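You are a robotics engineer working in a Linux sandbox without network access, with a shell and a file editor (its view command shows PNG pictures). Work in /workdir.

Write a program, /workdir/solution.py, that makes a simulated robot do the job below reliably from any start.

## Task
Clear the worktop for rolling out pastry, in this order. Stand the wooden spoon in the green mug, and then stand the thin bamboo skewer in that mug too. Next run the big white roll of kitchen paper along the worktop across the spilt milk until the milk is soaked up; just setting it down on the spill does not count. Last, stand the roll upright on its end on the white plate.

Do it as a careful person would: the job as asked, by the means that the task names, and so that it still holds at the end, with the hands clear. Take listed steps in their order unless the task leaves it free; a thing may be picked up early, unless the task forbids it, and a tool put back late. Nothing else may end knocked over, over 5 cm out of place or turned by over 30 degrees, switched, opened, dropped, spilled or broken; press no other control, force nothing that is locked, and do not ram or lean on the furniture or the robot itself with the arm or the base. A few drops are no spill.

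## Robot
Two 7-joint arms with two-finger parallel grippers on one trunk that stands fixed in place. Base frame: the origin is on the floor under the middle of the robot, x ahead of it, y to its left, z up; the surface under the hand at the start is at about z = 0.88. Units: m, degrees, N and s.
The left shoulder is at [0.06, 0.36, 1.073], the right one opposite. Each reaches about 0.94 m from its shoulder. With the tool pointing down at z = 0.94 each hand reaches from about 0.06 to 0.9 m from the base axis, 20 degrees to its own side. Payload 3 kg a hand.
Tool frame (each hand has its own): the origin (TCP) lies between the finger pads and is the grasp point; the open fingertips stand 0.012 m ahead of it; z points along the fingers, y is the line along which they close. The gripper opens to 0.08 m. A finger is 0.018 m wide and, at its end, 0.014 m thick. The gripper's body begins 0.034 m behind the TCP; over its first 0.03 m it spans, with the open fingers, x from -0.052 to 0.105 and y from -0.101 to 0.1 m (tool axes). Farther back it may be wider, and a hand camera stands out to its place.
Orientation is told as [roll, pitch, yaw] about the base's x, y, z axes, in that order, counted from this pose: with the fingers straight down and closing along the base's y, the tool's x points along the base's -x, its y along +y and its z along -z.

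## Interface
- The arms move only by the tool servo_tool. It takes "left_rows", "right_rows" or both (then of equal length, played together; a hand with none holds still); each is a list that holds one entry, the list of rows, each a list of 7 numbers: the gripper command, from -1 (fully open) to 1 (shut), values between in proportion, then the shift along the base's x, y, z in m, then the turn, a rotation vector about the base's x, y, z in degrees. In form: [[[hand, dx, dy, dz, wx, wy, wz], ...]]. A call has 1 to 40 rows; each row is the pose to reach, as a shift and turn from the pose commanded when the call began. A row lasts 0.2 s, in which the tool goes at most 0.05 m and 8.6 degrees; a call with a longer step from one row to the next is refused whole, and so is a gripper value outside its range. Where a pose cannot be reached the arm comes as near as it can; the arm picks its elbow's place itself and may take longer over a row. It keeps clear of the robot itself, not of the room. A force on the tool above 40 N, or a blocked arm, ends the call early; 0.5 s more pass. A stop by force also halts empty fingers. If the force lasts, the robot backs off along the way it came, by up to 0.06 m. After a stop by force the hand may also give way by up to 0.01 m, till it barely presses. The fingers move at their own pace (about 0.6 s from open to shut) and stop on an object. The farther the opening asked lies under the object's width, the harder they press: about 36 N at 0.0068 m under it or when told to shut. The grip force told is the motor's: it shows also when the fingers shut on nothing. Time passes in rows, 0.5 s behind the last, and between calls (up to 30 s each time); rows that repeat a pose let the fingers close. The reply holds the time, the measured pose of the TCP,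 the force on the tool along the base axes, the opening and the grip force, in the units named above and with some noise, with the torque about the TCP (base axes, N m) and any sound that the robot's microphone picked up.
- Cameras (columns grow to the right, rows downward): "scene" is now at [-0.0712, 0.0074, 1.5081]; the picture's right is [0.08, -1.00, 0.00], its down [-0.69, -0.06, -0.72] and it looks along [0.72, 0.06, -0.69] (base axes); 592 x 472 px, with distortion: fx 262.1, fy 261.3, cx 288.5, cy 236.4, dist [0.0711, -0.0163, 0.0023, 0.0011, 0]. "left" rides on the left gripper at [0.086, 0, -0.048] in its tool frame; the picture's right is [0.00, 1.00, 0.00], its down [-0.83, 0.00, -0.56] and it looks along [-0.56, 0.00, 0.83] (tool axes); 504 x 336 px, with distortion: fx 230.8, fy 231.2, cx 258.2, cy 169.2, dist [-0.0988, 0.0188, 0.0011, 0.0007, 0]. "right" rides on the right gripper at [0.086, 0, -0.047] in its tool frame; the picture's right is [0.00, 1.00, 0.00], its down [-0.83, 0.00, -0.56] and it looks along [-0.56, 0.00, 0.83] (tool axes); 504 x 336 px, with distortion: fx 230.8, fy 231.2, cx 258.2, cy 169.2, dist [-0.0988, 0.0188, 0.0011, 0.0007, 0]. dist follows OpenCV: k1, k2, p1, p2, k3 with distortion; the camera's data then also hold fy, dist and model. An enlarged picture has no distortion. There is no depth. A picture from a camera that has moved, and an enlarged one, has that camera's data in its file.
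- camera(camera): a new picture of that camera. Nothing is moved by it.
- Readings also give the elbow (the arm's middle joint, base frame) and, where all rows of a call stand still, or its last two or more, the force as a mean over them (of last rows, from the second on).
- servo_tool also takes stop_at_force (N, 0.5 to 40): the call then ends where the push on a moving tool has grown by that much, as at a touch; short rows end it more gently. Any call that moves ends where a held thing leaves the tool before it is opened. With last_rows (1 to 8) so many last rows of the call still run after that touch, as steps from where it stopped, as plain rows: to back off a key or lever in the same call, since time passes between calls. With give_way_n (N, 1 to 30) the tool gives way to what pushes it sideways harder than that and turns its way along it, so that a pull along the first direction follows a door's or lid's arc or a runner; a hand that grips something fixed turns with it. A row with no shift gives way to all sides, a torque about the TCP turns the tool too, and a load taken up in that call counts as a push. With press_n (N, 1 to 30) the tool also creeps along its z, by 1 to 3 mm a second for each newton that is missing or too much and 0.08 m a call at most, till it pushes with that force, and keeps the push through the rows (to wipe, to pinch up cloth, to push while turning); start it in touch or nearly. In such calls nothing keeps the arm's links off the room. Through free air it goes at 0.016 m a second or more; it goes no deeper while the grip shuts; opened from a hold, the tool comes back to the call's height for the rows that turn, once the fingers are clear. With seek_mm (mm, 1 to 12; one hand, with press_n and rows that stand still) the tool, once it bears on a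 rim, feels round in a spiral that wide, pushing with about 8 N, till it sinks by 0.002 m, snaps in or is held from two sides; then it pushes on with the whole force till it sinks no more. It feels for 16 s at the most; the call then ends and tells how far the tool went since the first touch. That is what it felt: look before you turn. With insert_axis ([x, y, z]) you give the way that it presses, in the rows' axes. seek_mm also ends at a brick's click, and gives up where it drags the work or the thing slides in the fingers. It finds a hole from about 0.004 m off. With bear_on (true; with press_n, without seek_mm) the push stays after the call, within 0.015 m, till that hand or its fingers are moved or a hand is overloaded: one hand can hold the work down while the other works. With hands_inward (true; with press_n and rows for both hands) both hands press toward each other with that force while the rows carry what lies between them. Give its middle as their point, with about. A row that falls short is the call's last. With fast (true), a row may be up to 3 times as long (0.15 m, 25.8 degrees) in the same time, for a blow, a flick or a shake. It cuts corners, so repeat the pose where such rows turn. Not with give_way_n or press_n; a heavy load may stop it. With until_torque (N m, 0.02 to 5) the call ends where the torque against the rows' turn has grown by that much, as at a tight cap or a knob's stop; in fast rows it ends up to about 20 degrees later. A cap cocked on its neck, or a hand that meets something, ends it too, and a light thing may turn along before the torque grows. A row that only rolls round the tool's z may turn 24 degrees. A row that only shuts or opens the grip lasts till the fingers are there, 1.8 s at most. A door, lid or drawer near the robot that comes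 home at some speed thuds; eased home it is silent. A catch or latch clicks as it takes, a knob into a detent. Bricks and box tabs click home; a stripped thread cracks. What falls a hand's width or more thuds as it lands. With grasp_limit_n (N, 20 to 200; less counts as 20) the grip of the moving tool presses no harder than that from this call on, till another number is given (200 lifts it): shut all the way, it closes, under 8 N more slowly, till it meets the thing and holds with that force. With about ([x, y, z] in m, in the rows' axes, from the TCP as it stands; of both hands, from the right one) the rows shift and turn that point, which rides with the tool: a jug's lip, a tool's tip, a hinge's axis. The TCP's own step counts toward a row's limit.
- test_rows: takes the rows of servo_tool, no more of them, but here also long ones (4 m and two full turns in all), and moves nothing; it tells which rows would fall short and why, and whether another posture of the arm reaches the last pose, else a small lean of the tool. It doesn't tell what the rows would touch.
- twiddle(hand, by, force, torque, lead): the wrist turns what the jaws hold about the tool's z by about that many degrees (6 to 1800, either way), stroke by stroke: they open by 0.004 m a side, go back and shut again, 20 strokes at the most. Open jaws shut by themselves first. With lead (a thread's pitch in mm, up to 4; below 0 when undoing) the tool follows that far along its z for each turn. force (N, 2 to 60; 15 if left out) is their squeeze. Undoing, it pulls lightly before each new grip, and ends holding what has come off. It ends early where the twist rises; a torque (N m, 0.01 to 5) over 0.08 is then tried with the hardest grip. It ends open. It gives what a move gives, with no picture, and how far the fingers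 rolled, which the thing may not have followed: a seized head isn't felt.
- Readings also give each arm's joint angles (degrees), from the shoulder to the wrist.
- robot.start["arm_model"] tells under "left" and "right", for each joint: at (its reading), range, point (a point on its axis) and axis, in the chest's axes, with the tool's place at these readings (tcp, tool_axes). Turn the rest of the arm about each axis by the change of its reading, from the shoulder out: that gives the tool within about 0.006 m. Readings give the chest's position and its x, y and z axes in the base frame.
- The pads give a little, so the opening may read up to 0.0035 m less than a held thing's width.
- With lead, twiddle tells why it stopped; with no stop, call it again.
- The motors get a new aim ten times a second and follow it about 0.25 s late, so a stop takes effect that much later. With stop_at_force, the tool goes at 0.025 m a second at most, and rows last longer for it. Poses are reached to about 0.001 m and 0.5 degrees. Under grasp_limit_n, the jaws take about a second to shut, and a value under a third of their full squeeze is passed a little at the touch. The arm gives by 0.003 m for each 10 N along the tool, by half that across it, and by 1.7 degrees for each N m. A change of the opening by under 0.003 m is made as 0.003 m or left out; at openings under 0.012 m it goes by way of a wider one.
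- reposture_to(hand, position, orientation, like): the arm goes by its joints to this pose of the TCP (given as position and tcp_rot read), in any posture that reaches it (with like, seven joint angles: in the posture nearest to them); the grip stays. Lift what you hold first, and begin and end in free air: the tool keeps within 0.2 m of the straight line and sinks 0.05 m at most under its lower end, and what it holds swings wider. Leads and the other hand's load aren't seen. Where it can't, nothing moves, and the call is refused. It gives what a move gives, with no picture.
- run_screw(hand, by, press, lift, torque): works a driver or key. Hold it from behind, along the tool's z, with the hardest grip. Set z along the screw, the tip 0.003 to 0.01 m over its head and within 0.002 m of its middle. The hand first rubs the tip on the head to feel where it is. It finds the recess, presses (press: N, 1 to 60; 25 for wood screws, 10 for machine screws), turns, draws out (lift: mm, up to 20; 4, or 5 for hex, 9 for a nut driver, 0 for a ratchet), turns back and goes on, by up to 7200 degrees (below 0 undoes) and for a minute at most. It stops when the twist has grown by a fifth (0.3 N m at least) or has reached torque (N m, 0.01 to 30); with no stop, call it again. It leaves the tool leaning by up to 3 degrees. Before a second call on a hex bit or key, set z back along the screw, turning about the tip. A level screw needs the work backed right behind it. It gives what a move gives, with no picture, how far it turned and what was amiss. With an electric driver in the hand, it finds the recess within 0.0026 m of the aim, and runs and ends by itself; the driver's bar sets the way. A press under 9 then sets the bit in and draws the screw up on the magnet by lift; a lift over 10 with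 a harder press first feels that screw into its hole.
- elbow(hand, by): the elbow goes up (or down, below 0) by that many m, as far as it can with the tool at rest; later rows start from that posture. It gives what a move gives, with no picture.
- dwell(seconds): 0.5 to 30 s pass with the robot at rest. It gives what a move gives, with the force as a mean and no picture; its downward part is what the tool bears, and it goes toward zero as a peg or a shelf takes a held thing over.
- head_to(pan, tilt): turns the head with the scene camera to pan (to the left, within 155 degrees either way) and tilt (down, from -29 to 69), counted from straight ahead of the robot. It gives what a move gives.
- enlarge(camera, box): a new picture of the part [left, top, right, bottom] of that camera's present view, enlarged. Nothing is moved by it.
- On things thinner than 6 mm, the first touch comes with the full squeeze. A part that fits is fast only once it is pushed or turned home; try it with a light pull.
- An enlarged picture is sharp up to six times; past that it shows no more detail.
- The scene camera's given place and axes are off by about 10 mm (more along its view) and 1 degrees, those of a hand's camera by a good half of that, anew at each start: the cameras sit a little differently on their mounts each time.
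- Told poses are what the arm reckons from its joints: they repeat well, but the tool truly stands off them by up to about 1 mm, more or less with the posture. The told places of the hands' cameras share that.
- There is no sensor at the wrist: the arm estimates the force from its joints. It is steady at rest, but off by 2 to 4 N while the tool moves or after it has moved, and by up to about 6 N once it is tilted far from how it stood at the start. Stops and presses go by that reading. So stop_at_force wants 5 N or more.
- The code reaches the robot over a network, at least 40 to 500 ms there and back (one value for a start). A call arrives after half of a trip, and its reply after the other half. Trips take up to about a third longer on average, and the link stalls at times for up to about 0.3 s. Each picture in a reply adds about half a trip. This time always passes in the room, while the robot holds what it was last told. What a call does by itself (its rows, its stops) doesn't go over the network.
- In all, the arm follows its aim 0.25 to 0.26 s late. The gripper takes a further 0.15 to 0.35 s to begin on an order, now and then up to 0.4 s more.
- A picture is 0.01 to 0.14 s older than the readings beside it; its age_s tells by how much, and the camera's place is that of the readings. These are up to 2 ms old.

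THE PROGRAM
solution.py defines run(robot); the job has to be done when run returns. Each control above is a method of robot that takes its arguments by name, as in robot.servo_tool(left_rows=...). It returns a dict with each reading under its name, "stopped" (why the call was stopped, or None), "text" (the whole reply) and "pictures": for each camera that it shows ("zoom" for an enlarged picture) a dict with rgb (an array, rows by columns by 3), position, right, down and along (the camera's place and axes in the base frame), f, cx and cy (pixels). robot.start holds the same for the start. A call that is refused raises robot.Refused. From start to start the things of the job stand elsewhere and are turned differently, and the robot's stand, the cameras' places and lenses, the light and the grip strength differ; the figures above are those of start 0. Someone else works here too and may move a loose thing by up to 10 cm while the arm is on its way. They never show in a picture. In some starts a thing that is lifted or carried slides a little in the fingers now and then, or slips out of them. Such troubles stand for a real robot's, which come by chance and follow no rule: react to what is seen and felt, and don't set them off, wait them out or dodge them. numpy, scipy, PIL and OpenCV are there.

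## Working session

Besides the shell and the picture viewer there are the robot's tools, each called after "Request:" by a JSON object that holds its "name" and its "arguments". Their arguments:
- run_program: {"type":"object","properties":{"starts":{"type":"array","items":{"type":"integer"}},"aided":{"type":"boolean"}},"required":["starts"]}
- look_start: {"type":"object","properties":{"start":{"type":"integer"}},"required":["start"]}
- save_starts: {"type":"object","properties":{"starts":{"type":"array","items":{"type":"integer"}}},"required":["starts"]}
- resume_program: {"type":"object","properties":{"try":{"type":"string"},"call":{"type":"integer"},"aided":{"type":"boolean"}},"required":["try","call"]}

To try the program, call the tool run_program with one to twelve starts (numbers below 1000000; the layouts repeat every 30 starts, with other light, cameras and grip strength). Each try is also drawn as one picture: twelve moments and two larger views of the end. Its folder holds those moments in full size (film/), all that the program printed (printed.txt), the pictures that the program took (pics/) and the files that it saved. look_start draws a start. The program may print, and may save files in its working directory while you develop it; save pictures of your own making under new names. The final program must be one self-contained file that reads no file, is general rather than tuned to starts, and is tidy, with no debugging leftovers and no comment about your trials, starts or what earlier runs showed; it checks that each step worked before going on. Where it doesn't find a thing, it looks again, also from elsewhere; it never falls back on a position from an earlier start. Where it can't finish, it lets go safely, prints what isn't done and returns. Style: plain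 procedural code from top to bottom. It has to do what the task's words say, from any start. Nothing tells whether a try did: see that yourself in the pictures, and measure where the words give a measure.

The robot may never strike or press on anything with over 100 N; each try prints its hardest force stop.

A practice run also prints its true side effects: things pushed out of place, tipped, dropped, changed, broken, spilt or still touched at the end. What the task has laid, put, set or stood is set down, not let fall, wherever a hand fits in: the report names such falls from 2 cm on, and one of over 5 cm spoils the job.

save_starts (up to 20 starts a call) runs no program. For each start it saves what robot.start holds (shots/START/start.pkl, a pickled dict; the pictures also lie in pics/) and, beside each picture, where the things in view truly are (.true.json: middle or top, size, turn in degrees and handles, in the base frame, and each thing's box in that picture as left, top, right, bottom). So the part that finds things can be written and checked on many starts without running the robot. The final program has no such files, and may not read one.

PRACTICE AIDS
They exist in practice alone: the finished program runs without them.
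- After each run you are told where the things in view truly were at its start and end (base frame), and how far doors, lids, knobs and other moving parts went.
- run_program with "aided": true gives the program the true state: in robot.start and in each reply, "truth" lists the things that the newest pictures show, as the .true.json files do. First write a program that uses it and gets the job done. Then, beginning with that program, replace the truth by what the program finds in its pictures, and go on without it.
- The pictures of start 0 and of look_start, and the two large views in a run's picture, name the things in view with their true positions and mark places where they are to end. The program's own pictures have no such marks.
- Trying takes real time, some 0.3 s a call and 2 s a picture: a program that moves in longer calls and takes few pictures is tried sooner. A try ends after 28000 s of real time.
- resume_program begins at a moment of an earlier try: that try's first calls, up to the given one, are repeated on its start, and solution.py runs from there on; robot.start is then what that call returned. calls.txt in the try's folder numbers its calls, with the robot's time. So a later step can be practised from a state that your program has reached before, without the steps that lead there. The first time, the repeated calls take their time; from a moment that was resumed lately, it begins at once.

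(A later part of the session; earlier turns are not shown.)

```bash
cd /workdir && ls -la . src dev && cat build.sh && cat src/a_head.py src/dbg.py src/b_vision.py
```

```text
.:
total 160
drwxr-xr-x  9 agent agent  4096 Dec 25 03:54 .
drwxr-xr-x 22 root  root   4096 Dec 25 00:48 ..
drwxr-xr-x  2 agent agent  4096 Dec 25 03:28 __pycache__
-rwxr-xr-x  1 agent agent   358 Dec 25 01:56 build.sh
-rw-r--r--  1 agent agent  2604 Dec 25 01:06 core0.py
drwxr-xr-x  2 agent agent  4096 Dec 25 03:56 dev
-rw-r--r--  1 agent agent  1690 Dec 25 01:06 e1.py
-rw-r--r--  1 agent agent  3122 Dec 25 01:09 e2.py
-rw-r--r--  1 agent agent  1526 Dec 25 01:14 e3.py
-rw-r--r--  1 agent agent   913 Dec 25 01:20 e4.py
-rw-r--r--  1 agent agent  1264 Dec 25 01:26 e5.py
-rw-r--r--  1 agent agent  1076 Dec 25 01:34 e6.py
-rw-r--r--  1 agent agent   955 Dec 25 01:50 e7.py
-rw-r--r--  1 agent agent   511 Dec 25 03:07 ed.py
-rw-r--r--  1 agent agent  1191 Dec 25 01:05 kin.py
-rwxr-xr-x  1 agent agent   442 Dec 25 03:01 lg
-rw-r--r--  1 agent agent  1480 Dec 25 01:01 lib.py
-rw-r--r--  1 agent agent   474 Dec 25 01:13 mont.py
drwxr-xr-x  2 agent agent  4096 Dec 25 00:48 pics
drwxr-xr-x 48 agent agent  4096 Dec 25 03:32 runs
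drwxr-xr-x 32 agent agent  4096 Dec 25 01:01 shots
-rwxr-xr-x  1 agent agent   521 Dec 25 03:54 sm
-rw-r--r--  1 agent agent 57985 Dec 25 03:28 solution.py
drwxr-xr-x  2 agent agent  4096 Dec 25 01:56 src
drwxr-xr-x  3 agent agent  4096 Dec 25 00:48 start0
-rw-r--r--  1 agent agent   510 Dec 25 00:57 tab.py

dev:
total 72
drwxr-xr-x 2 agent agent 4096 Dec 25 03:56 .
drwxr-xr-x 9 agent agent 4096 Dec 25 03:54 ..
-rw-r--r-- 1 agent agent 3091 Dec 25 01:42 cal.pkl
-rw-r--r-- 1 agent agent 4980 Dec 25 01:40 cal0.py
-rw-r--r-- 1 agent agent 1304 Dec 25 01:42 col.py
-rw-r--r-- 1 agent agent  507 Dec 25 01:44 t1.py
-rw-r--r-- 1 agent agent  599 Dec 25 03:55 t10.py
-rw-r--r-- 1 agent agent  845 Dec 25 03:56 t11.py
-rw-r--r-- 1 agent agent  544 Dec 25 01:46 t2.py
-rw-r--r-- 1 agent agent  812 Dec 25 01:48 t3.py
-rw-r--r-- 1 agent agent 1500 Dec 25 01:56 t4.py
-rw-r--r-- 1 agent agent  795 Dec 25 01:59 t5.py
-rw-r--r-- 1 agent agent  907 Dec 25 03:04 t6.py
-rw-r--r-- 1 agent agent 1053 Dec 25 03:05 t7.py
-rw-r--r-- 1 agent agent  698 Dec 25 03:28 t8.py
-rw-r--r-- 1 agent agent  887 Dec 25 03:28 t9.py
-rw-r--r-- 1 agent agent 1031 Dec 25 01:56 vt.py

src:
total 84
drwxr-xr-x 2 agent agent  4096 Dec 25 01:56 .
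drwxr-xr-x 9 agent agent  4096 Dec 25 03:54 ..
-rw-r--r-- 1 agent agent  1480 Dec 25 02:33 a_head.py
-rw-r--r-- 1 agent agent 11410 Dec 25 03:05 b_vision.py
-rw-r--r-- 1 agent agent  6582 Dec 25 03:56 c_sticks.py
-rw-r--r-- 1 agent agent  4026 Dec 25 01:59 d_map.py
-rw-r--r-- 1 agent agent   660 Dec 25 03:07 dbg.py
-rw-r--r-- 1 agent agent  9788 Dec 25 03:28 e_robot.py
-rw-r--r-- 1 agent agent 14504 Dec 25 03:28 f_stand.py
-rw-r--r-- 1 agent agent  8611 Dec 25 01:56 g_roll.py
-rw-r--r-- 1 agent agent  1168 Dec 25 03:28 h_run.py
#!/bin/bash
cd /workdir/src
if [ "$1" = final ]; then cat a_head.py b_vision.py c_sticks.py d_map.py e_robot.py f_stand.py g_roll.py h_run.py | grep -v '#DBG' > ../solution.py
else cat a_head.py dbg.py b_vision.py c_sticks.py d_map.py e_robot.py f_stand.py g_roll.py h_run.py > ../solution.py; fi
python3 -m py_compile ../solution.py && wc -l ../solution.py
"""Clear the worktop: spoon and skewer into the mug, mop up the milk with the roll, stand the roll on the plate."""
import cv2
import numpy as np
from scipy.spatial.transform import Rotation

# Sizes of the things (m).
TOP = 0.88                  # height of the worktop
MUG_RADIUS, MUG_INNER, MUG_RIM, MUG_FLOOR = 0.039, 0.035, TOP + 0.095, TOP + 0.004
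ROLL_RADIUS, ROLL_CORE, ROLL_HEIGHT = 0.056, 0.021, 0.23
PLATE_RADIUS, PLATE_RIM, PLATE_WELL = 0.099, TOP + 0.02, TOP + 0.006
LENGTH = {"spoon": 0.299, "skewer": 0.2}
WORK_AREA = (0.40, 1.10, -0.60, 0.85)

UP = np.array([0.0, 0.0, 1.0])
HANDS = ("left", "right")
CAMERAS = ("left", "right", "scene")

# What the program has learnt in this run: readings, camera errors, where things were last seen.
S = {}


# ---------------------------------------------------------------- geometry

def unit(v):
    return np.asarray(v, float) / max(np.linalg.norm(v), 1e-9)


def heading(degrees):
    return np.array([np.cos(np.radians(degrees)), np.sin(np.radians(degrees)), 0.0])


def azimuth(v):
    return float(np.degrees(np.arctan2(v[1], v[0])))


def wrap(degrees):
    return (degrees + 180) % 360 - 180


def at(p, z):
    return np.array([p[0], p[1], z])


def apart(a, b):
    """Level distance between points (or arrays of points)."""
    return np.linalg.norm(np.asarray(a)[..., :2] - np.asarray(b)[..., :2], axis=-1)


def turn(axis, degrees):
    return Rotation.from_rotvec(unit(axis) * np.radians(degrees)).as_matrix()


import pickle as _pickle
np.set_printoptions(precision=4, suppress=True, linewidth=200)
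def log(*a):
    if "robot" in S:
        with open("log.txt", "a") as f: print("%.1f" % S["now"]["time"], *[str(x).replace("\n", "") for x in a], file=f)
def trace(hand, r):
    extra = [l for l in r["text"].split("\n") if "reach" in l or "sound" in l or "heard" in l]
    log("   ", hand[0], r[hand + "_position"], r[hand + "_tcp_rot"], "F", r[hand + "_wrist_force"], "op", r[hand + "_opening"], r[hand + "_grasp_force"], "q", [round(q) for q in r[hand + "_joint angles"]], r["stopped"] or "", *extra)
def keep(name, x):
    _pickle.dump(x, open(name + ".pkl", "wb"))


# ---------------------------------------------------------------- pictures

def eye(pic, mount=None):
    """Place and axes of a picture's camera, corrected for the error of its mount."""
    mount = S["mount"][pic["camera"]] if mount is None else mount
    axes = np.array([pic["right"], pic["down"], pic["along"]])
    return pic["position"] + mount[:3] @ axes, Rotation.from_rotvec(mount[3:]).as_matrix() @ axes


def project(pic, points):
    origin, axes = eye(pic)
    d = (np.asarray(points, float) - origin) @ axes.T
    depth = np.maximum(d[..., 2], 1e-3)
    x, y = d[..., 0] / depth, d[..., 1] / depth
    r2 = x * x + y * y
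    if pic.get("dist") is not None:
        k1, k2, p1, p2, k3 = pic["dist"]
        s = 1 + r2 * (k1 + r2 * (k2 + r2 * k3))
        x, y = x * s + 2 * p1 * x * y + p2 * (r2 + 2 * x * x), y * s + p1 * (r2 + 2 * y * y) + 2 * p2 * x * y
    uv = np.stack([pic["cx"] + pic["f"] * x, pic["cy"] + pic.get("fy", pic["f"]) * y], -1)
    return np.where(r2[..., None] > 3.2, -99.0, uv)


def sample(pic, grid):
    """White-balanced colours that a picture shows at a grid of points, and which of the points are in view."""
    uv = project(pic, grid).astype(np.float32)
    height, width = pic["rgb"].shape[:2]
    seen = (uv[..., 0] > 1) & (uv[..., 0] < width - 2) & (uv[..., 1] > 1) & (uv[..., 1] < height - 2)
    colours = cv2.remap(pic["rgb"].astype(np.float32), uv[..., 0], uv[..., 1], cv2.INTER_LINEAR,
                        borderMode=cv2.BORDER_REPLICATE)
    return colours / S["tint"][pic["camera"]], seen


def level_grid(area, z, step):
    x, y = np.meshgrid(np.arange(area[0], area[1], step), np.arange(area[2], area[3], step), indexing="ij")
    return np.stack([x, y, np.full_like(x, z)], -1)


def around(p, reach):
    return p[0] - reach, p[0] + reach, p[1] - reach, p[1] + reach


def blur(image, sigma):
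    return cv2.GaussianBlur(image.astype(np.float32), (0, 0), sigma)


def disc(radius):
    return cv2.getStructuringElement(cv2.MORPH_ELLIPSE, (2 * radius + 1, 2 * radius + 1))


def grow(mask, radius):
    return cv2.dilate(mask.astype(np.uint8), disc(radius)) > 0


def opened(image, radius):
    return cv2.morphologyEx(image.astype(np.float32), cv2.MORPH_OPEN, disc(radius))


def darkness(pic):
    """Grey level of the bare worktop in a picture."""
    if "dark" not in pic:
        colours, seen = sample(pic, level_grid((0.6, 0.95, -0.5, 0.7), TOP, 0.008))
        pic["dark"] = float(np.percentile(colours.mean(2)[seen], 35)) if seen.sum() > 300 else 25.0
    return float(np.clip(pic["dark"], 10, 45))


def is_wood(colours):
    r, g, b = np.moveaxis(colours, -1, 0)
    return (r > 1.5 * b + 4) & (r > 45) & (r - g > 0.55 * (g - b)) & (r - g < 1.9 * (g - b))


def is_green(colours):
    r, g, b = np.moveaxis(colours, -1, 0)
    return (g > 1.5 * r + 3) & (g > 1.3 * b + 3)


# ---------------------------------------------------------------- calibration

def balance_white(pics):
    """Take each camera's colour cast from the white things in the middle of the worktop."""
    grid = level_grid((0.58, 0.85, -0.45, 0.3), TOP, 0.004)
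    for camera in CAMERAS:
        white = [np.zeros((0, 3))]
        for pic in pics:
            if pic["camera"] == camera:
                colours, seen = sample(pic, grid)
                grey = colours.mean(2)
                white.append(colours[seen & (grey > 4 * darkness(pic)) & (colours.max(2) < 245)
                                     & (np.ptp(colours, axis=2) < 0.3 * grey)])
        white = np.vstack(white)
        if len(white) > 100:
            S["tint"][camera] = np.median(white / white.mean(1, keepdims=True), 0).astype(np.float32)


def marbling(pic, grid):
    """The pattern of the bare worktop as a picture shows it, and where it shows it."""
    colours, seen = sample(pic, grid)
    grey = blur(colours.mean(2), 0.8)
    origin = eye(pic)[0]
    seen &= ((grid - origin) ** 2).sum(2) / (origin[2] - TOP) / pic["f"] < 0.006
    bare = seen & ~grow(seen & (grey > 1.9 * darkness(pic) + 9), 3)
    level = np.log(grey + 8)
    detail = level - blur(level * bare, 5) / np.maximum(blur(bare, 5), 1e-3)
    return (np.clip(detail, -0.2, 0.2) * bare).astype(np.float32), bare


def peak_offset(before, peak, after):
    return 0.5 * (before - after) / np.minimum(before - 2 * peak + after, -1e-9)


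def match_marbling(pics, span):
    """Pairs of sight lines, in their cameras' axes, that meet at the same patch of the worktop."""
    step, half = 0.002, 20
    grid = level_grid(np.array([0.52, 1.03, -0.53, 0.78]) + span * step * np.array([-1, 1, -1, 1]), TOP, step)
    pattern, bare = zip(*[marbling(pic, grid) for pic in pics])
    cover = [cv2.blur(b.astype(np.float32), (2 * half, 2 * half)) > 0.75 for b in bare]
    wide = half + span
    patches = [(r, c) for r in range(wide, grid.shape[0] - wide, half) for c in range(wide, grid.shape[1] - wide, half)]
    pairs = []
    for i, j in zip(*np.tril_indices(len(pics), -1)):
        here, there = [], []
        for r, c in patches:
            if not (cover[i][r, c] and cover[j][r, c]) or pics[i]["camera"] == pics[j]["camera"] == "scene":
                continue
            fit = cv2.matchTemplate(pattern[j][r - wide:r + wide, c - wide:c + wide],
                                    pattern[i][r - half:r + half, c - half:c + half], cv2.TM_CCOEFF_NORMED)
            u, v = np.unravel_index(fit.argmax(), fit.shape)
            if fit[u, v] > 0.5 and 0 < u < 2 * span and 0 < v < 2 * span:
                shift = [u - span + peak_offset(*fit[u - 1:u + 2, v]), v - span + peak_offset(*fit[u, v - 1:v + 2]), 0]
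                here.append(grid[r, c])
                there.append(grid[r, c] + step * np.array(shift))
        if here:
            pairs.append([(pics[k], (np.array(p) - eye(pics[k])[0]) @ eye(pics[k])[1].T) for k, p in ((i, here), (j, there))])
    return pairs


def mismatch(pairs, mounts):
    """By how much the matched sight lines miss each other on the worktop, with these mount errors."""
    misses = []
    for pair in pairs:
        hits = []
        for pic, lines in pair:
            origin, axes = eye(pic, mounts.reshape(3, 6)[CAMERAS.index(pic["camera"])])
            rays = lines @ axes
            hits.append(origin[:2] + rays[:, :2] * (TOP - origin[2]) / rays[:, 2:])
        misses.append(hits[0] - hits[1])
    return np.vstack(misses)


def calibrate(pics):
    """Find how the cameras sit on their mounts, so that all pictures agree about the worktop's pattern."""
    spread = np.concatenate([np.repeat([0.006, 0.011], 3) * (1.8 if c == "scene" else 1) for c in CAMERAS])
    for span, slack in ((55, 0.012), (14, 0.003), (5, 0.0012)):
        pairs = match_marbling(pics, span)
        if not pairs:
            return False
        mounts = np.concatenate([S["mount"][c] for c in CAMERAS])
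        for scale in (4 * slack, 2 * slack, slack, slack):
            miss = mismatch(pairs, mounts)
            weight = np.repeat(1 / (1 + (miss ** 2).sum(1) / scale ** 2), 2) / 0.002 ** 2
            slope = np.stack([(mismatch(pairs, mounts + 1e-5 * k) - miss).ravel() / 1e-5 for k in np.eye(18)], 1)
            mounts = mounts - np.linalg.solve(slope.T @ (slope * weight[:, None]) + np.diag(spread ** -2),
                                              slope.T @ (weight * miss.ravel()) + mounts / spread ** 2)
        S["mount"] = dict(zip(CAMERAS, mounts.reshape(3, 6)))
    agreeing = np.linalg.norm(mismatch(pairs, mounts), axis=1) < 0.002
    cameras = np.vstack([[(a["camera"], b["camera"])] * len(lines) for (a, lines), (b, _) in pairs])
    return all((agreeing & (cameras == camera).any(1)).sum() > 40 for camera in CAMERAS)


# ---------------------------------------------------------------- round things

def ring_votes(colours, seen, radius, step):
    """For each cell, the share of a circle round it along which the picture turns darker outward."""
    level = blur(np.log(colours.mean(2) + 10), 1)
    slopes = np.array(np.gradient(level)) * ~grow(~seen, 2)
    slopes /= np.maximum(np.hypot(*slopes), 0.06)
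    n = int(radius / step) + 3
    offsets = np.mgrid[-n:n + 1, -n:n + 1].astype(np.float32)
    distance = np.maximum(np.hypot(*offsets), 1e-6)
    ring = np.exp(-(distance - radius / step) ** 2 / 2)
    return -sum(cv2.filter2D(slopes[k], -1, (ring * offsets[k] / distance / ring.sum()).astype(np.float32),
                             borderType=cv2.BORDER_CONSTANT) for k in (0, 1))


def fit_circle(pic, centre, radius, sign):
    """Centre of the level circle whose edge lies near this one (sign 1: bright inside), and the share of it that shows."""
    spokes = np.array([heading(a) for a in range(0, 360, 5)])
    steps = np.arange(-0.008, 0.0081, 0.0005)
    for _ in range(2):
        colours, seen = sample(pic, centre + spokes[:, None] * (radius + steps)[None, :, None])
        grey = cv2.GaussianBlur(colours.mean(2), (9, 1), 1.6)
        fall = sign * (grey[:, :-6] - grey[:, 6:])
        best = fall.argmax(1)
        rows = np.arange(len(spokes))
        contrast = fall[rows, best] / (grey[rows, best] + grey[rows, best + 6] + 10)
        clear = (seen.all(1) & (contrast > 0.15) & (best > 0) & (best < fall.shape[1] - 1)) * 1.0
        offset = steps[best + 3]
        model = np.c_[spokes[:, :2], np.ones(len(spokes))]
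        fit = np.zeros(3)
        for slack in (0.005, 0.003, 0.002, 0.001, 0.001):
            weight = clear / (1 + ((offset - model @ fit) / slack) ** 2) ** 2
            fit = np.linalg.solve(model.T @ (model * weight[:, None]) + np.diag([0.05, 0.05, 3]), model.T @ (weight * offset))
        centre = centre + at(fit, 0)
    return centre, float((clear * (np.abs(offset - model @ fit) < 0.0015)).mean()) * (abs(fit[2]) < 0.003)


def see_round(pic, thing, z, area):
    """Where one picture shows the mug's rim, the roll's top or the plate's rim at height z, and how surely."""
    step = 0.002
    grid = level_grid(area, z, step)
    colours, seen = sample(pic, grid)
    bright = (seen & (colours.mean(2) > 2.5 * darkness(pic)) & (np.ptp(colours, axis=2) < 0.35 * colours.mean(2))) * 1.0
    if thing == "mug":
        radius, sign = MUG_RADIUS, 1
        votes = ring_votes(colours, seen, radius, step) * np.clip(blur(is_green(colours) & seen, 15) / 0.015, 0, 1)
    elif thing == "roll":
        radius, sign = ROLL_CORE, -1
        votes = -ring_votes(colours, seen, radius, step) * np.clip(blur(bright, 18) / 0.6, 0, 1)
    else:
        radius, sign = PLATE_RADIUS, 1
        votes = ring_votes(colours, seen, radius, step) * np.clip(blur(bright, 25) / 0.7, 0, 1)
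    best = np.unravel_index(votes.argmax(), votes.shape)
    if votes[best] < 0.3:
        return grid[best], 0.0
    return fit_circle(pic, grid[best], radius, sign)


def find_round(pics, thing, z, area=WORK_AREA):
    """The centre on which the pictures agree best, or None."""
    places, weights = [], []
    for pic in pics:
        centre, share = see_round(pic, thing, z, area)
        if share > 0.45:
            sight = eye(pic)[0] - centre
            places.append(centre)
            weights.append(share ** 3 * (sight[2] / (sight @ sight)) ** 0.7)
    if not places:
        return None
    places, weights = np.array(places), np.array(weights)
    agree = apart(places[:, None], places[None]) < 0.008
    chosen = agree[(agree @ weights).argmax()]
    return np.average(places[chosen], axis=0, weights=weights[chosen])
```

```bash
cd /workdir && cat src/c_sticks.py src/d_map.py src/e_robot.py
```

```text
# ---------------------------------------------------------------- the spoon and the skewer in pictures

def stick_marks(pic, colours, seen, thing, spoon=None):
    """Cells (about a millimetre each) that show the spoon or the skewer, and cells that could show it."""
    warmth = blur(colours[..., 0] - colours[..., 2], 1)
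    wood = seen & is_wood(colours) & (opened(warmth, 3) > darkness(pic))
    if thing == "spoon":
        return wood, seen
    seen = seen & ~(grow(opened(wood, 4), 2) if spoon is None else spoon)
    return seen & (warmth - opened(warmth, 5) > 8), seen


def longest_line(marks, length, through=None):
    """Middle and direction of the best marked stretch of this length, in cells."""
    cells = np.argwhere(marks).astype(float)
    size = int(np.hypot(*marks.shape)) + 10
    best = (-1, None, None)
    for angle in np.arange(0, 180, 1.0):
        along, across = heading(angle)[:2], heading(angle + 90)[:2]
        filled = np.zeros((2 * size // 3 + 1, 2 * size // 8 + 1), np.float32)
        filled[((cells @ across + size) / 3).astype(int), ((cells @ along + size) / 8).astype(int)] = 1
        run = cv2.blur(filled, (int(length / 8), 1), borderType=cv2.BORDER_CONSTANT)
        run -= 0.5 * (np.roll(run, 11, 0) + np.roll(run, -11, 0))
        if through is not None:
            run[np.abs(np.arange(len(run)) * 3 + 1.5 - size - through @ across) > 14] = -1
        i, j = np.unravel_index(run.argmax(), run.shape)
        if run[i, j] > best[0]:
            best = (run[i, j], (i * 3 + 1.5 - size) * across + (j * 8 + 4 - size) * along, along)
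    return best[1:]


def see_stick(pic, thing, grid, hidden=False, through=None):
    """The two ends of a stick that lies in the plane of a millimetre grid (a spoon's bowl last), and how much shows."""
    colours, seen = sample(pic, grid)
    marks, seen = stick_marks(pic, colours, seen & ~np.asarray(hidden), thing)
    length = int(LENGTH[thing] * 1000)
    if marks.sum() < 100:
        return None, 0.0
    middle, along = longest_line(marks, length, through)
    cells = np.argwhere(marks).astype(float)
    for band in (30, 27, 27) if thing == "spoon" else (5, 4, 3):
        offsets = cells - middle
        near = cells[(np.abs(offsets @ along) < 0.6 * length) & (np.abs(offsets @ [-along[1], along[0]]) < band)]
        if len(near) < 50:
            return None, 0.0
        along = np.linalg.eigh(np.cov(near.T))[1][:, 1]
        middle = near.mean(0) + along * ((middle - near.mean(0)) @ along)
    steps, sides = np.arange(-length, length + 1), np.arange(-30, 31)
    strip = (middle + steps[:, None, None] * along + sides[None, :, None] * np.array([-along[1], along[0]])).astype(np.float32)
    marks, seen = [cv2.remap(m.astype(np.uint8), strip[..., 1], strip[..., 0], cv2.INTER_NEAREST) for m in (marks, seen)]
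    hit, known = marks[:, 28:33].any(1), seen[:, 26:35].all(1)
    score = np.convolve(np.where(hit, 1.0, -0.5 * known), np.ones(length), "valid")
    first = int(np.flatnonzero(score > score.max() - 0.75).mean())
    ends = middle + np.outer(steps[[first, first + length - 1]], along)
    if thing == "spoon":
        bulge = ((marks.sum(1) - 28.0) * known)[first:first + length]
        if bulge[15:60].sum() > bulge[-60:-15].sum():
            ends = ends[::-1]
    ends = grid[0, 0] + ends[:, :1] * (grid[1, 0] - grid[0, 0]) + ends[:, 1:] * (grid[0, 1] - grid[0, 0])
    return ends, score.max() / length


def find_lying(pics, thing, area=WORK_AREA, least=0.62):
    """The ends of a stick that lies on the worktop, from the picture that shows it best, or None."""
    grid = level_grid(area, TOP + (0.007 if thing == "spoon" else 0.002), 0.001)
    best, merit = None, 0.0
    for pic in pics:
        ends, share = see_stick(pic, thing, grid)
        if share > least:
            sight = unit(eye(pic)[0] - ends.mean(0))
            if share + 0.2 * sight[2] > merit:
                best, merit = ends, share + 0.2 * sight[2]
    return best


def find_held(pics, thing, position, rotation):
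    """Foot and upward direction, in tool axes, of the stick between the pads, or None."""
    down, ahead = np.meshgrid(np.arange(-0.1, 0.33, 0.001), np.arange(-0.2, 0.2, 0.001), indexing="ij")
    grid = position - down[..., None] * rotation[:, 0] + ahead[..., None] * rotation[:, 2]
    best, merit = None, 0.25
    for pic in pics:
        if abs(unit(eye(pic)[0] - position) @ rotation[:, 1]) > 0.3:
            ends, share = see_stick(pic, thing, grid, down < 0.03, np.array([100, 208]))
            if share > merit:
                best, merit = (ends - position) @ rotation, share
    if best is None:
        return None
    foot, top = best[np.argsort(best[:, 0])]
    return (foot, unit(top - foot)) if np.linalg.norm(foot) < LENGTH[thing] + 0.01 else None


def find_standing(pics, thing, mug, spoon=None):
    """Foot and top of a stick that at least two pictures show standing in the mug (beside this spoon), or None."""
    spots = level_grid(around((0, 0), MUG_INNER), 0, 0.003)
    room = MUG_INNER - (0.005 if thing == "spoon" else 0)
    feet, mouths = [s[apart(s, (0, 0)) < room] for s in (spots[1::2, 1::2], spots)]
    foot = np.repeat(at(mug, MUG_FLOOR) + feet, len(mouths), 0)
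    way = np.tile(mug + mouths, (len(feet), 1)) - foot
    way /= np.linalg.norm(way, axis=1, keepdims=True)
    points = foot[:, None] + way[:, None] * np.linspace(0.1, LENGTH[thing] - 0.012, 14)[None, :, None]
    scores = []
    for pic in pics:
        origin, axes = eye(pic)
        centre = mug + 0.06 * UP
        grid = centre + np.moveaxis(np.mgrid[-250:251, -250:251], 0, -1) * 0.001 @ axes[:2]
        shaft = None if spoon is None else np.abs((grid - origin) @ unit(np.cross(*(spoon - origin)))) < SHAFT
        marks, seen = stick_marks(pic, *sample(pic, grid), thing, shaft)
        evidence = blur(np.where(grow(marks, 1), 1.0, -0.5 * seen), 1.2)
        rays = (points - origin) @ axes.T
        middle = (centre - origin) @ axes.T
        cells = 250 + 1000 * (rays[..., :2] * middle[2] / np.maximum(rays[..., 2:], 1e-3) - middle[:2])
        cells = np.clip(cells, 0, 500).round().astype(int)
        scores.append(evidence[cells[..., 0], cells[..., 1]].mean(1))
    scores = np.sort(scores, 0)
    total = scores.sum(0) + scores[-2]
    best = total > total.max() - 0.05
    log("standing", thing, scores[:, total.argmax()]); S["dbg"] = scores[:, total.argmax()]  #DBG
    if scores[-2, best].mean() < (0.5 if thing == "spoon" else 0.15):
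        return None
    return foot[best].mean(0) + np.outer([0, LENGTH[thing]], unit(way[best].mean(0)))


# ---------------------------------------------------------------- the worktop from above

MAP_STEP = 0.004
MAP = level_grid(WORK_AREA, TOP, MAP_STEP)


def on_map(layer, points):
    cells = ((np.asarray(points)[..., :2] - MAP[0, 0, :2]) / MAP_STEP).round().astype(int)
    return layer[np.clip(cells[..., 0], 0, MAP.shape[0] - 1), np.clip(cells[..., 1], 0, MAP.shape[1] - 1)]


def off_segment(points, start, end):
    """Level distance of points from a straight stretch."""
    offset, way = points[..., :2] - start[..., :2], end[..., :2] - start[..., :2]
    share = np.clip((offset * way).sum(-1) / np.maximum((way * way).sum(-1), 1e-12), 0, 1)
    return np.linalg.norm(offset - share[..., None] * way, axis=-1)


def behind(pic, points, top, radius):
    """Which points an upright cylinder hides in a picture."""
    origin = eye(pic)[0]
    share = np.clip((top[2] - points[..., 2:]) / (origin[2] - points[..., 2:]), 0, 1)
    return off_segment(top, points, points + share * (origin - points)) < radius


def worktop_views(pics):
    """Per picture: the map's colours in units of the bare worktop's grey, and the cells in plain sight."""
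    colours, plain = [], []
    for pic in pics:
        shown, seen = sample(pic, MAP)
        seen &= ~behind(pic, MAP, S["roll"], ROLL_RADIUS + 0.005) & ~behind(pic, MAP, S["mug"], MUG_RADIUS + 0.004)
        if pic["camera"] != "scene":
            seen &= project(pic, MAP)[..., 1] < pic["cy"] + 0.25 * pic["f"]     # the fingers fill the rest
        colours.append(shown / darkness(pic))
        plain.append(seen)
    return np.array(colours), np.array(plain)


def milky_cells(pics):
    """Cells that look like milk in most pictures that show them, and cells that any picture shows."""
    colours, plain = worktop_views(pics)
    grey = colours.mean(3)
    white = plain & (grey > 3) & (colours[..., 0] - colours[..., 2] < 0.12 * grey)
    return white.sum(0) > 0.6 * plain.sum(0), plain.any(0)


def find_handle(pics):
    """Level direction of the mug's handle, which is a paler green than its body."""
    angles = np.arange(0, 360, 5)
    bow = ((0.055, 0.076), (0.066, 0.068), (0.072, 0.05), (0.066, 0.032))
    points = np.array([[at(S["mug"], TOP + z) + r * heading(angle) for r, z in bow] for angle in angles])
    votes = np.zeros(len(angles))
    for pic in pics:
        colours, seen = sample(pic, points)
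        pale = (colours[..., 1] > 1.12 * colours[..., ::2].max(2) + 3) & ~is_green(colours)
        votes += (pale & seen).sum(1) ** 2
    return heading(angles[(votes + np.roll(votes, 1) + np.roll(votes, -1)).argmax()])


def map_worktop(pics):
    """Note the front edge, the spilt milk and the things that stand in the way."""
    colours, plain = worktop_views([pic for pic in pics if eye(pic)[0][0] > 0.5])
    bare = (plain & (colours.mean(3) < 2.2)).sum(0) > 0.55 * plain.sum(0)
    middle = plain.any(0) & (np.abs(MAP[..., 1] - 0.15) < 0.5)
    front = ((bare & middle).sum(1) - 0.4 * middle.sum(1))[MAP[:, 0, 0] < 0.72]
    S["edge"] = MAP[np.cumsum(front).argmin() + 1, 0, 0]

    milky = milky_cells(pics)[0] & (MAP[..., 0] > S["edge"]) & (apart(MAP, S["plate"]) > PLATE_RADIUS + 0.01)
    count, labels = cv2.connectedComponents(milky.astype(np.uint8))
    sizes = np.bincount(labels[milky & (MAP[..., 0] < 0.9) & (np.abs(MAP[..., 1] - 0.1) < 0.4)], minlength=count)
    S["milk"] = milky & (labels == sizes.argmax())
    S["spill"] = grow(S["milk"], 4)

    known = grow(S["milk"], 2) | (MAP[..., 0] < S["edge"] + 0.015)
    for thing, radius in (("mug", 0.085), ("roll", ROLL_RADIUS + 0.015), ("plate", PLATE_RADIUS + 0.02)):
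        known |= apart(MAP, S[thing]) < radius
    for thing, radius in (("spoon", 0.035), ("skewer", 0.012)):
        known |= off_segment(MAP, *S[thing]) < radius
    colours, plain = worktop_views(pics)
    S["clutter"] = ((plain & (colours.mean(3) > 1.8)).sum(0) > 0.75 * plain.sum(0)) & (plain.sum(0) > 2) & ~known
    S["handle"] = find_handle(pics)
    return S["milk"].sum() * MAP_STEP ** 2 > 0.002


# ---------------------------------------------------------------- moving and looking

SHOULDER = {"left": np.array([0.06, 0.36, 1.073]), "right": np.array([0.06, -0.36, 1.073])}
SIDE = {"left": 1, "right": -1}
REACH = 0.708               # from shoulder to wrist, a little short of the stretched arm
CRUISE = TOP + 0.33         # at this height the fingers pass over the roll and the standing spoon
FINGERS_DOWN = np.diag([-1.0, 1.0, -1.0])

# Hand, place, yaw and pitch from which its camera overlooks the worktop; the last of each hand is where it waits.
VIEWPOINTS = [("right", (0.62, -0.15, 1.27), 0, 0), ("right", (0.64, -0.14, 1.25), -60, 0),
              ("right", (0.6, -0.2, 1.25), 150, 0), ("right", (0.64, -0.2, 1.25), 70, 0),
              ("right", (0.66, -0.36, 1.27), 60, -15),
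              ("left", (0.62, 0.25, 1.22), 0, 0), ("left", (0.66, 0.25, 1.21), 90, 0),
              ("left", (0.68, 0.25, 1.21), -90, 0), ("left", (0.66, 0.3, 1.21), -150, 0),
              ("left", (0.6, 0.42, 1.24), -60, -10)]


def wrist(yaw, pitch=0):
    """Tool axes: fingers down with the camera facing toward yaw, then raised by pitch with the camera on top."""
    return turn(UP, yaw) @ turn([0, 1, 0], pitch) @ FINGERS_DOWN


def act(name, **arguments):
    """Call a control and keep its readings; a refused move counts as one that was stopped."""
    try:
        reply = getattr(S["robot"], name)(**arguments)
    except S["robot"].Refused as refusal:
        log("REFUSED", name, refusal)  #DBG
        return dict(S["now"], stopped=str(refusal), text="")
    if "left_position" in reply:
        S["now"] = reply
    return reply


def pose(hand):
    angles = S["now"][hand + "_tcp_rot"]
    return np.array(S["now"][hand + "_position"]), Rotation.from_euler("xyz", angles, degrees=True).as_matrix() @ FINGERS_DOWN


def opening(hand):
    return S["now"][hand + "_opening"]


def spare_reach(hand, position, rotation):
    offset = position - 0.207 * rotation[:, 2] - SHOULDER[hand]
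    along = offset @ rotation[:, 2]
    return REACH - np.hypot(along, np.linalg.norm(offset - np.multiply.outer(along, rotation[:, 2]), axis=-1) - 0.088)


def drawn_in(hand, position, rotation):
    """The position, moved toward the shoulder as far as the arm needs."""
    for _ in range(60):
        if spare_reach(hand, position, rotation) < 0:
            position = position + 0.005 * unit(at(SHOULDER[hand] - position, 0))
    return position


def twist(hand, position, yaw):
    """A yaw as the last joint has to take it: from the arm's own direction, within that joint's single turn."""
    return wrap(SIDE[hand] * (yaw - azimuth(position - SHOULDER[hand])) + 18) - 18


def strain(hand, position, rotation):
    """By how much a pose asks too much of the arm's length or of its last joint; nought if it is comfortable."""
    offset, spare = position - 0.207 * rotation[:, 2] - SHOULDER[hand], spare_reach(hand, position, rotation)
    span = REACH - spare
    slope = 12 + np.degrees(np.arccos(min(1, (span ** 2 + 0.0475) / (0.786 * span))))
    forearm = turn(np.cross(UP, offset), slope) @ offset @ rotation
    return max(0, -spare) + max(0, SIDE[hand] * azimuth(-forearm) - 100) / 1000


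def move(hand, *waypoints, step=0.03, level=False, **options):
    """Lead the tool through (position, rotation) waypoints; level keeps height and attitude. False if it was stopped."""
    position, rotation = pose(hand)
    path = []
    for goal, facing in waypoints:
        yaw, new_yaw = azimuth(rotation[:, 1]) - 90, azimuth(facing[:, 1]) - 90
        swing = wrap(new_yaw - yaw)
        if abs(swing) > 25:
            wanted = SIDE[hand] * (twist(hand, goal, new_yaw) - twist(hand, position, yaw))
            swing += 360 * round((wanted - swing) / 360)
        rest = Rotation.from_matrix(turn(UP, -swing) @ facing @ rotation.T).as_rotvec(degrees=True)
        count = int(max(np.linalg.norm(goal - position) / step, (abs(swing) + np.linalg.norm(rest)) / min(7.5, 400 * step))) + 1
        path += [(position + (goal - position) * share,
                  turn(UP, swing * share) @ Rotation.from_rotvec(rest * share, degrees=True).as_matrix() @ rotation)
                 for share in np.arange(1, count + 1) / count]
        position, rotation = goal, facing
    path.append(path[-1])
    for first in range(0, len(path), 22):
        position, rotation = pose(hand)
        rows = np.array([[S["grip"][hand], *(p - position), *Rotation.from_matrix(r @ rotation.T).as_rotvec(degrees=True)]
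                         for p, r in path[first:first + 22]])
        if level:
            rows[:, 3:] = 0
        reply = act("servo_tool", **{hand + "_rows": [rows.tolist()]}, **options)
        trace(hand, reply)  #DBG
        if reply["stopped"] or "out of reach" in reply["text"]:
            return False
    return True


def shift(hand, by, **options):
    position, rotation = pose(hand)
    return move(hand, (position + by, rotation), **options)


def travel(hand, goal, facing):
    """Go up, point the fingers down, go across above everything, and down to the goal."""
    position, rotation = pose(hand)
    goal = np.array(goal, float)
    yaw = azimuth(rotation[:, 1]) - 90
    if rotation[2, 2] > -0.9:
        yaw -= SIDE[hand] * max(0, twist(hand, position, yaw) - 90)
    corners = [(position, rotation), (position, wrist(yaw)), (goal, facing)]
    high = [(drawn_in(hand, at(p, max(p[2], CRUISE)), r), r) for p, r in corners]
    return move(hand, *high, (drawn_in(hand, goal, facing), facing), step=0.04)


def set_fingers(hand, width, force=200):
    S["grip"][hand] = float(np.clip(1 - width / 0.04, -1, 1))
    reply = act("servo_tool", **{hand + "_rows": [[[S["grip"][hand], 0, 0, 0, 0, 0, 0]] * 3]}, grasp_limit_n=force)
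    trace(hand, reply)  #DBG


def raise_elbow(hand):
    """Turning far round swings the elbow aside; bring it back over the arm."""
    position, elbow = pose(hand)[0], np.array(S["now"][hand + "_elbow"])
    if off_segment(elbow, 2 * SHOULDER[hand] - position, position) > 0.07:
        act("elbow", hand=hand, by=0.1)


def park(hand):
    """Take the empty hand to where it waits, with the arm in its plain posture."""
    place, yaw, pitch = [view[1:] for view in VIEWPOINTS if view[0] == hand][-1]
    arrived = np.linalg.norm(pose(hand)[0] - place) < 0.01 or travel(hand, place, wrist(yaw, pitch))
    if pose(hand)[0][2] > CRUISE - 0.03 and not (arrived and abs(S["now"][hand + "_joint angles"][2]) < 30):
        plain = [-SIDE[hand] * azimuth(place - SHOULDER[hand]), 10, 0, 90, 0, 90, twist(hand, np.array(place), yaw)]
        reply = act("reposture_to", hand=hand, position=list(place), orientation=[0, pitch, yaw], like=[float(q) for q in plain])
        trace(hand, reply)  #DBG


def snap(camera):
    S["picture"][camera] = dict(act("camera", camera=camera)["pictures"][camera], camera=camera)
    return S["picture"][camera]


def closeup(points, margin):
    """An enlarged scene picture of these points and what is within the margin of them."""
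    whole = S["picture"]["scene"]
    corners = np.array(np.meshgrid(*[[-margin, margin]] * 2, 0)).reshape(3, -1).T @ eye(whole)[1]
    uv = project(whole, np.reshape(points, (-1, 1, 3)) + corners).reshape(-1, 2)
    size = np.array(whole["rgb"].shape[1::-1])
    low = np.clip(uv.min(0), 0, size - 24)
    box = [int(v) for v in (*low, *np.clip(uv.max(0), low + 24, size))]
    return dict(act("enlarge", camera="scene", box=box)["pictures"]["zoom"], camera="scene", dark=darkness(whole))


def overview():
    """The left and the right half of the worktop, enlarged."""
    return [closeup([[x, y, TOP] for x in (0.5, 1.0) for y in half], 0.04) for half in ((0.1, 0.8), (-0.5, 0.25))]


def search(finder):
    """Look from one viewpoint after another with the empty hands, until the finder makes something of the pictures."""
    pics = overview() + [snap(hand) for hand in HANDS]
    found = finder(pics)
    for hand in HANDS:
        if found is None and S["grip"][hand] < 1:
            park(hand)
    for hand, place, *angles in VIEWPOINTS[::-1]:
        if found is None and max(S["grip"].values()) < 1:
            travel(hand, place, wrist(*angles))
            pics = pics[-3:] + [snap(hand)]
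            found = finder(pics)
            park(hand)
    return found


def locate(thing, cameras=(), height=None):
    """Look anew for the mug, the roll or the plate, first near its last place. True if it was found."""
    place = S[thing] if height is None else at(S[thing], height)
    margin = 0.24 if thing == "plate" else 0.18
    pics = [closeup(place, margin)] + [snap(camera) for camera in cameras]
    found = find_round(pics, thing, place[2], around(place, margin + 0.04))
    if found is None:
        found = search(lambda more: find_round(more, thing, place[2]))
    log("locate", thing, found, None if found is None else round(1000 * apart(found, place), 1))  #DBG
    if found is not None:
        S[thing] = found
    return found is not None


def survey():
    """Look over the worktop from all viewpoints, calibrate the cameras and find everything."""
    pics = overview() + [S["picture"][hand] for hand in HANDS]
    for hand, place, *angles in VIEWPOINTS:
        travel(hand, place, wrist(*angles))
        pics.append(snap(hand))
    keep("survey", pics)  #DBG
    balance_white(pics)
    if not calibrate(pics):
        return False
    for thing, z in (("mug", MUG_RIM), ("roll", TOP + ROLL_HEIGHT), ("plate", PLATE_RIM)):
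        S[thing] = find_round(pics, thing, z)
    for thing in LENGTH:
        S[thing] = find_lying(pics, thing)
    log("survey", {k: S[k] for k in ("mug", "roll", "plate", "spoon", "skewer")})  #DBG
    return all(S[thing] is not None for thing in ("mug", "roll", "plate", *LENGTH)) and map_worktop(pics)
```

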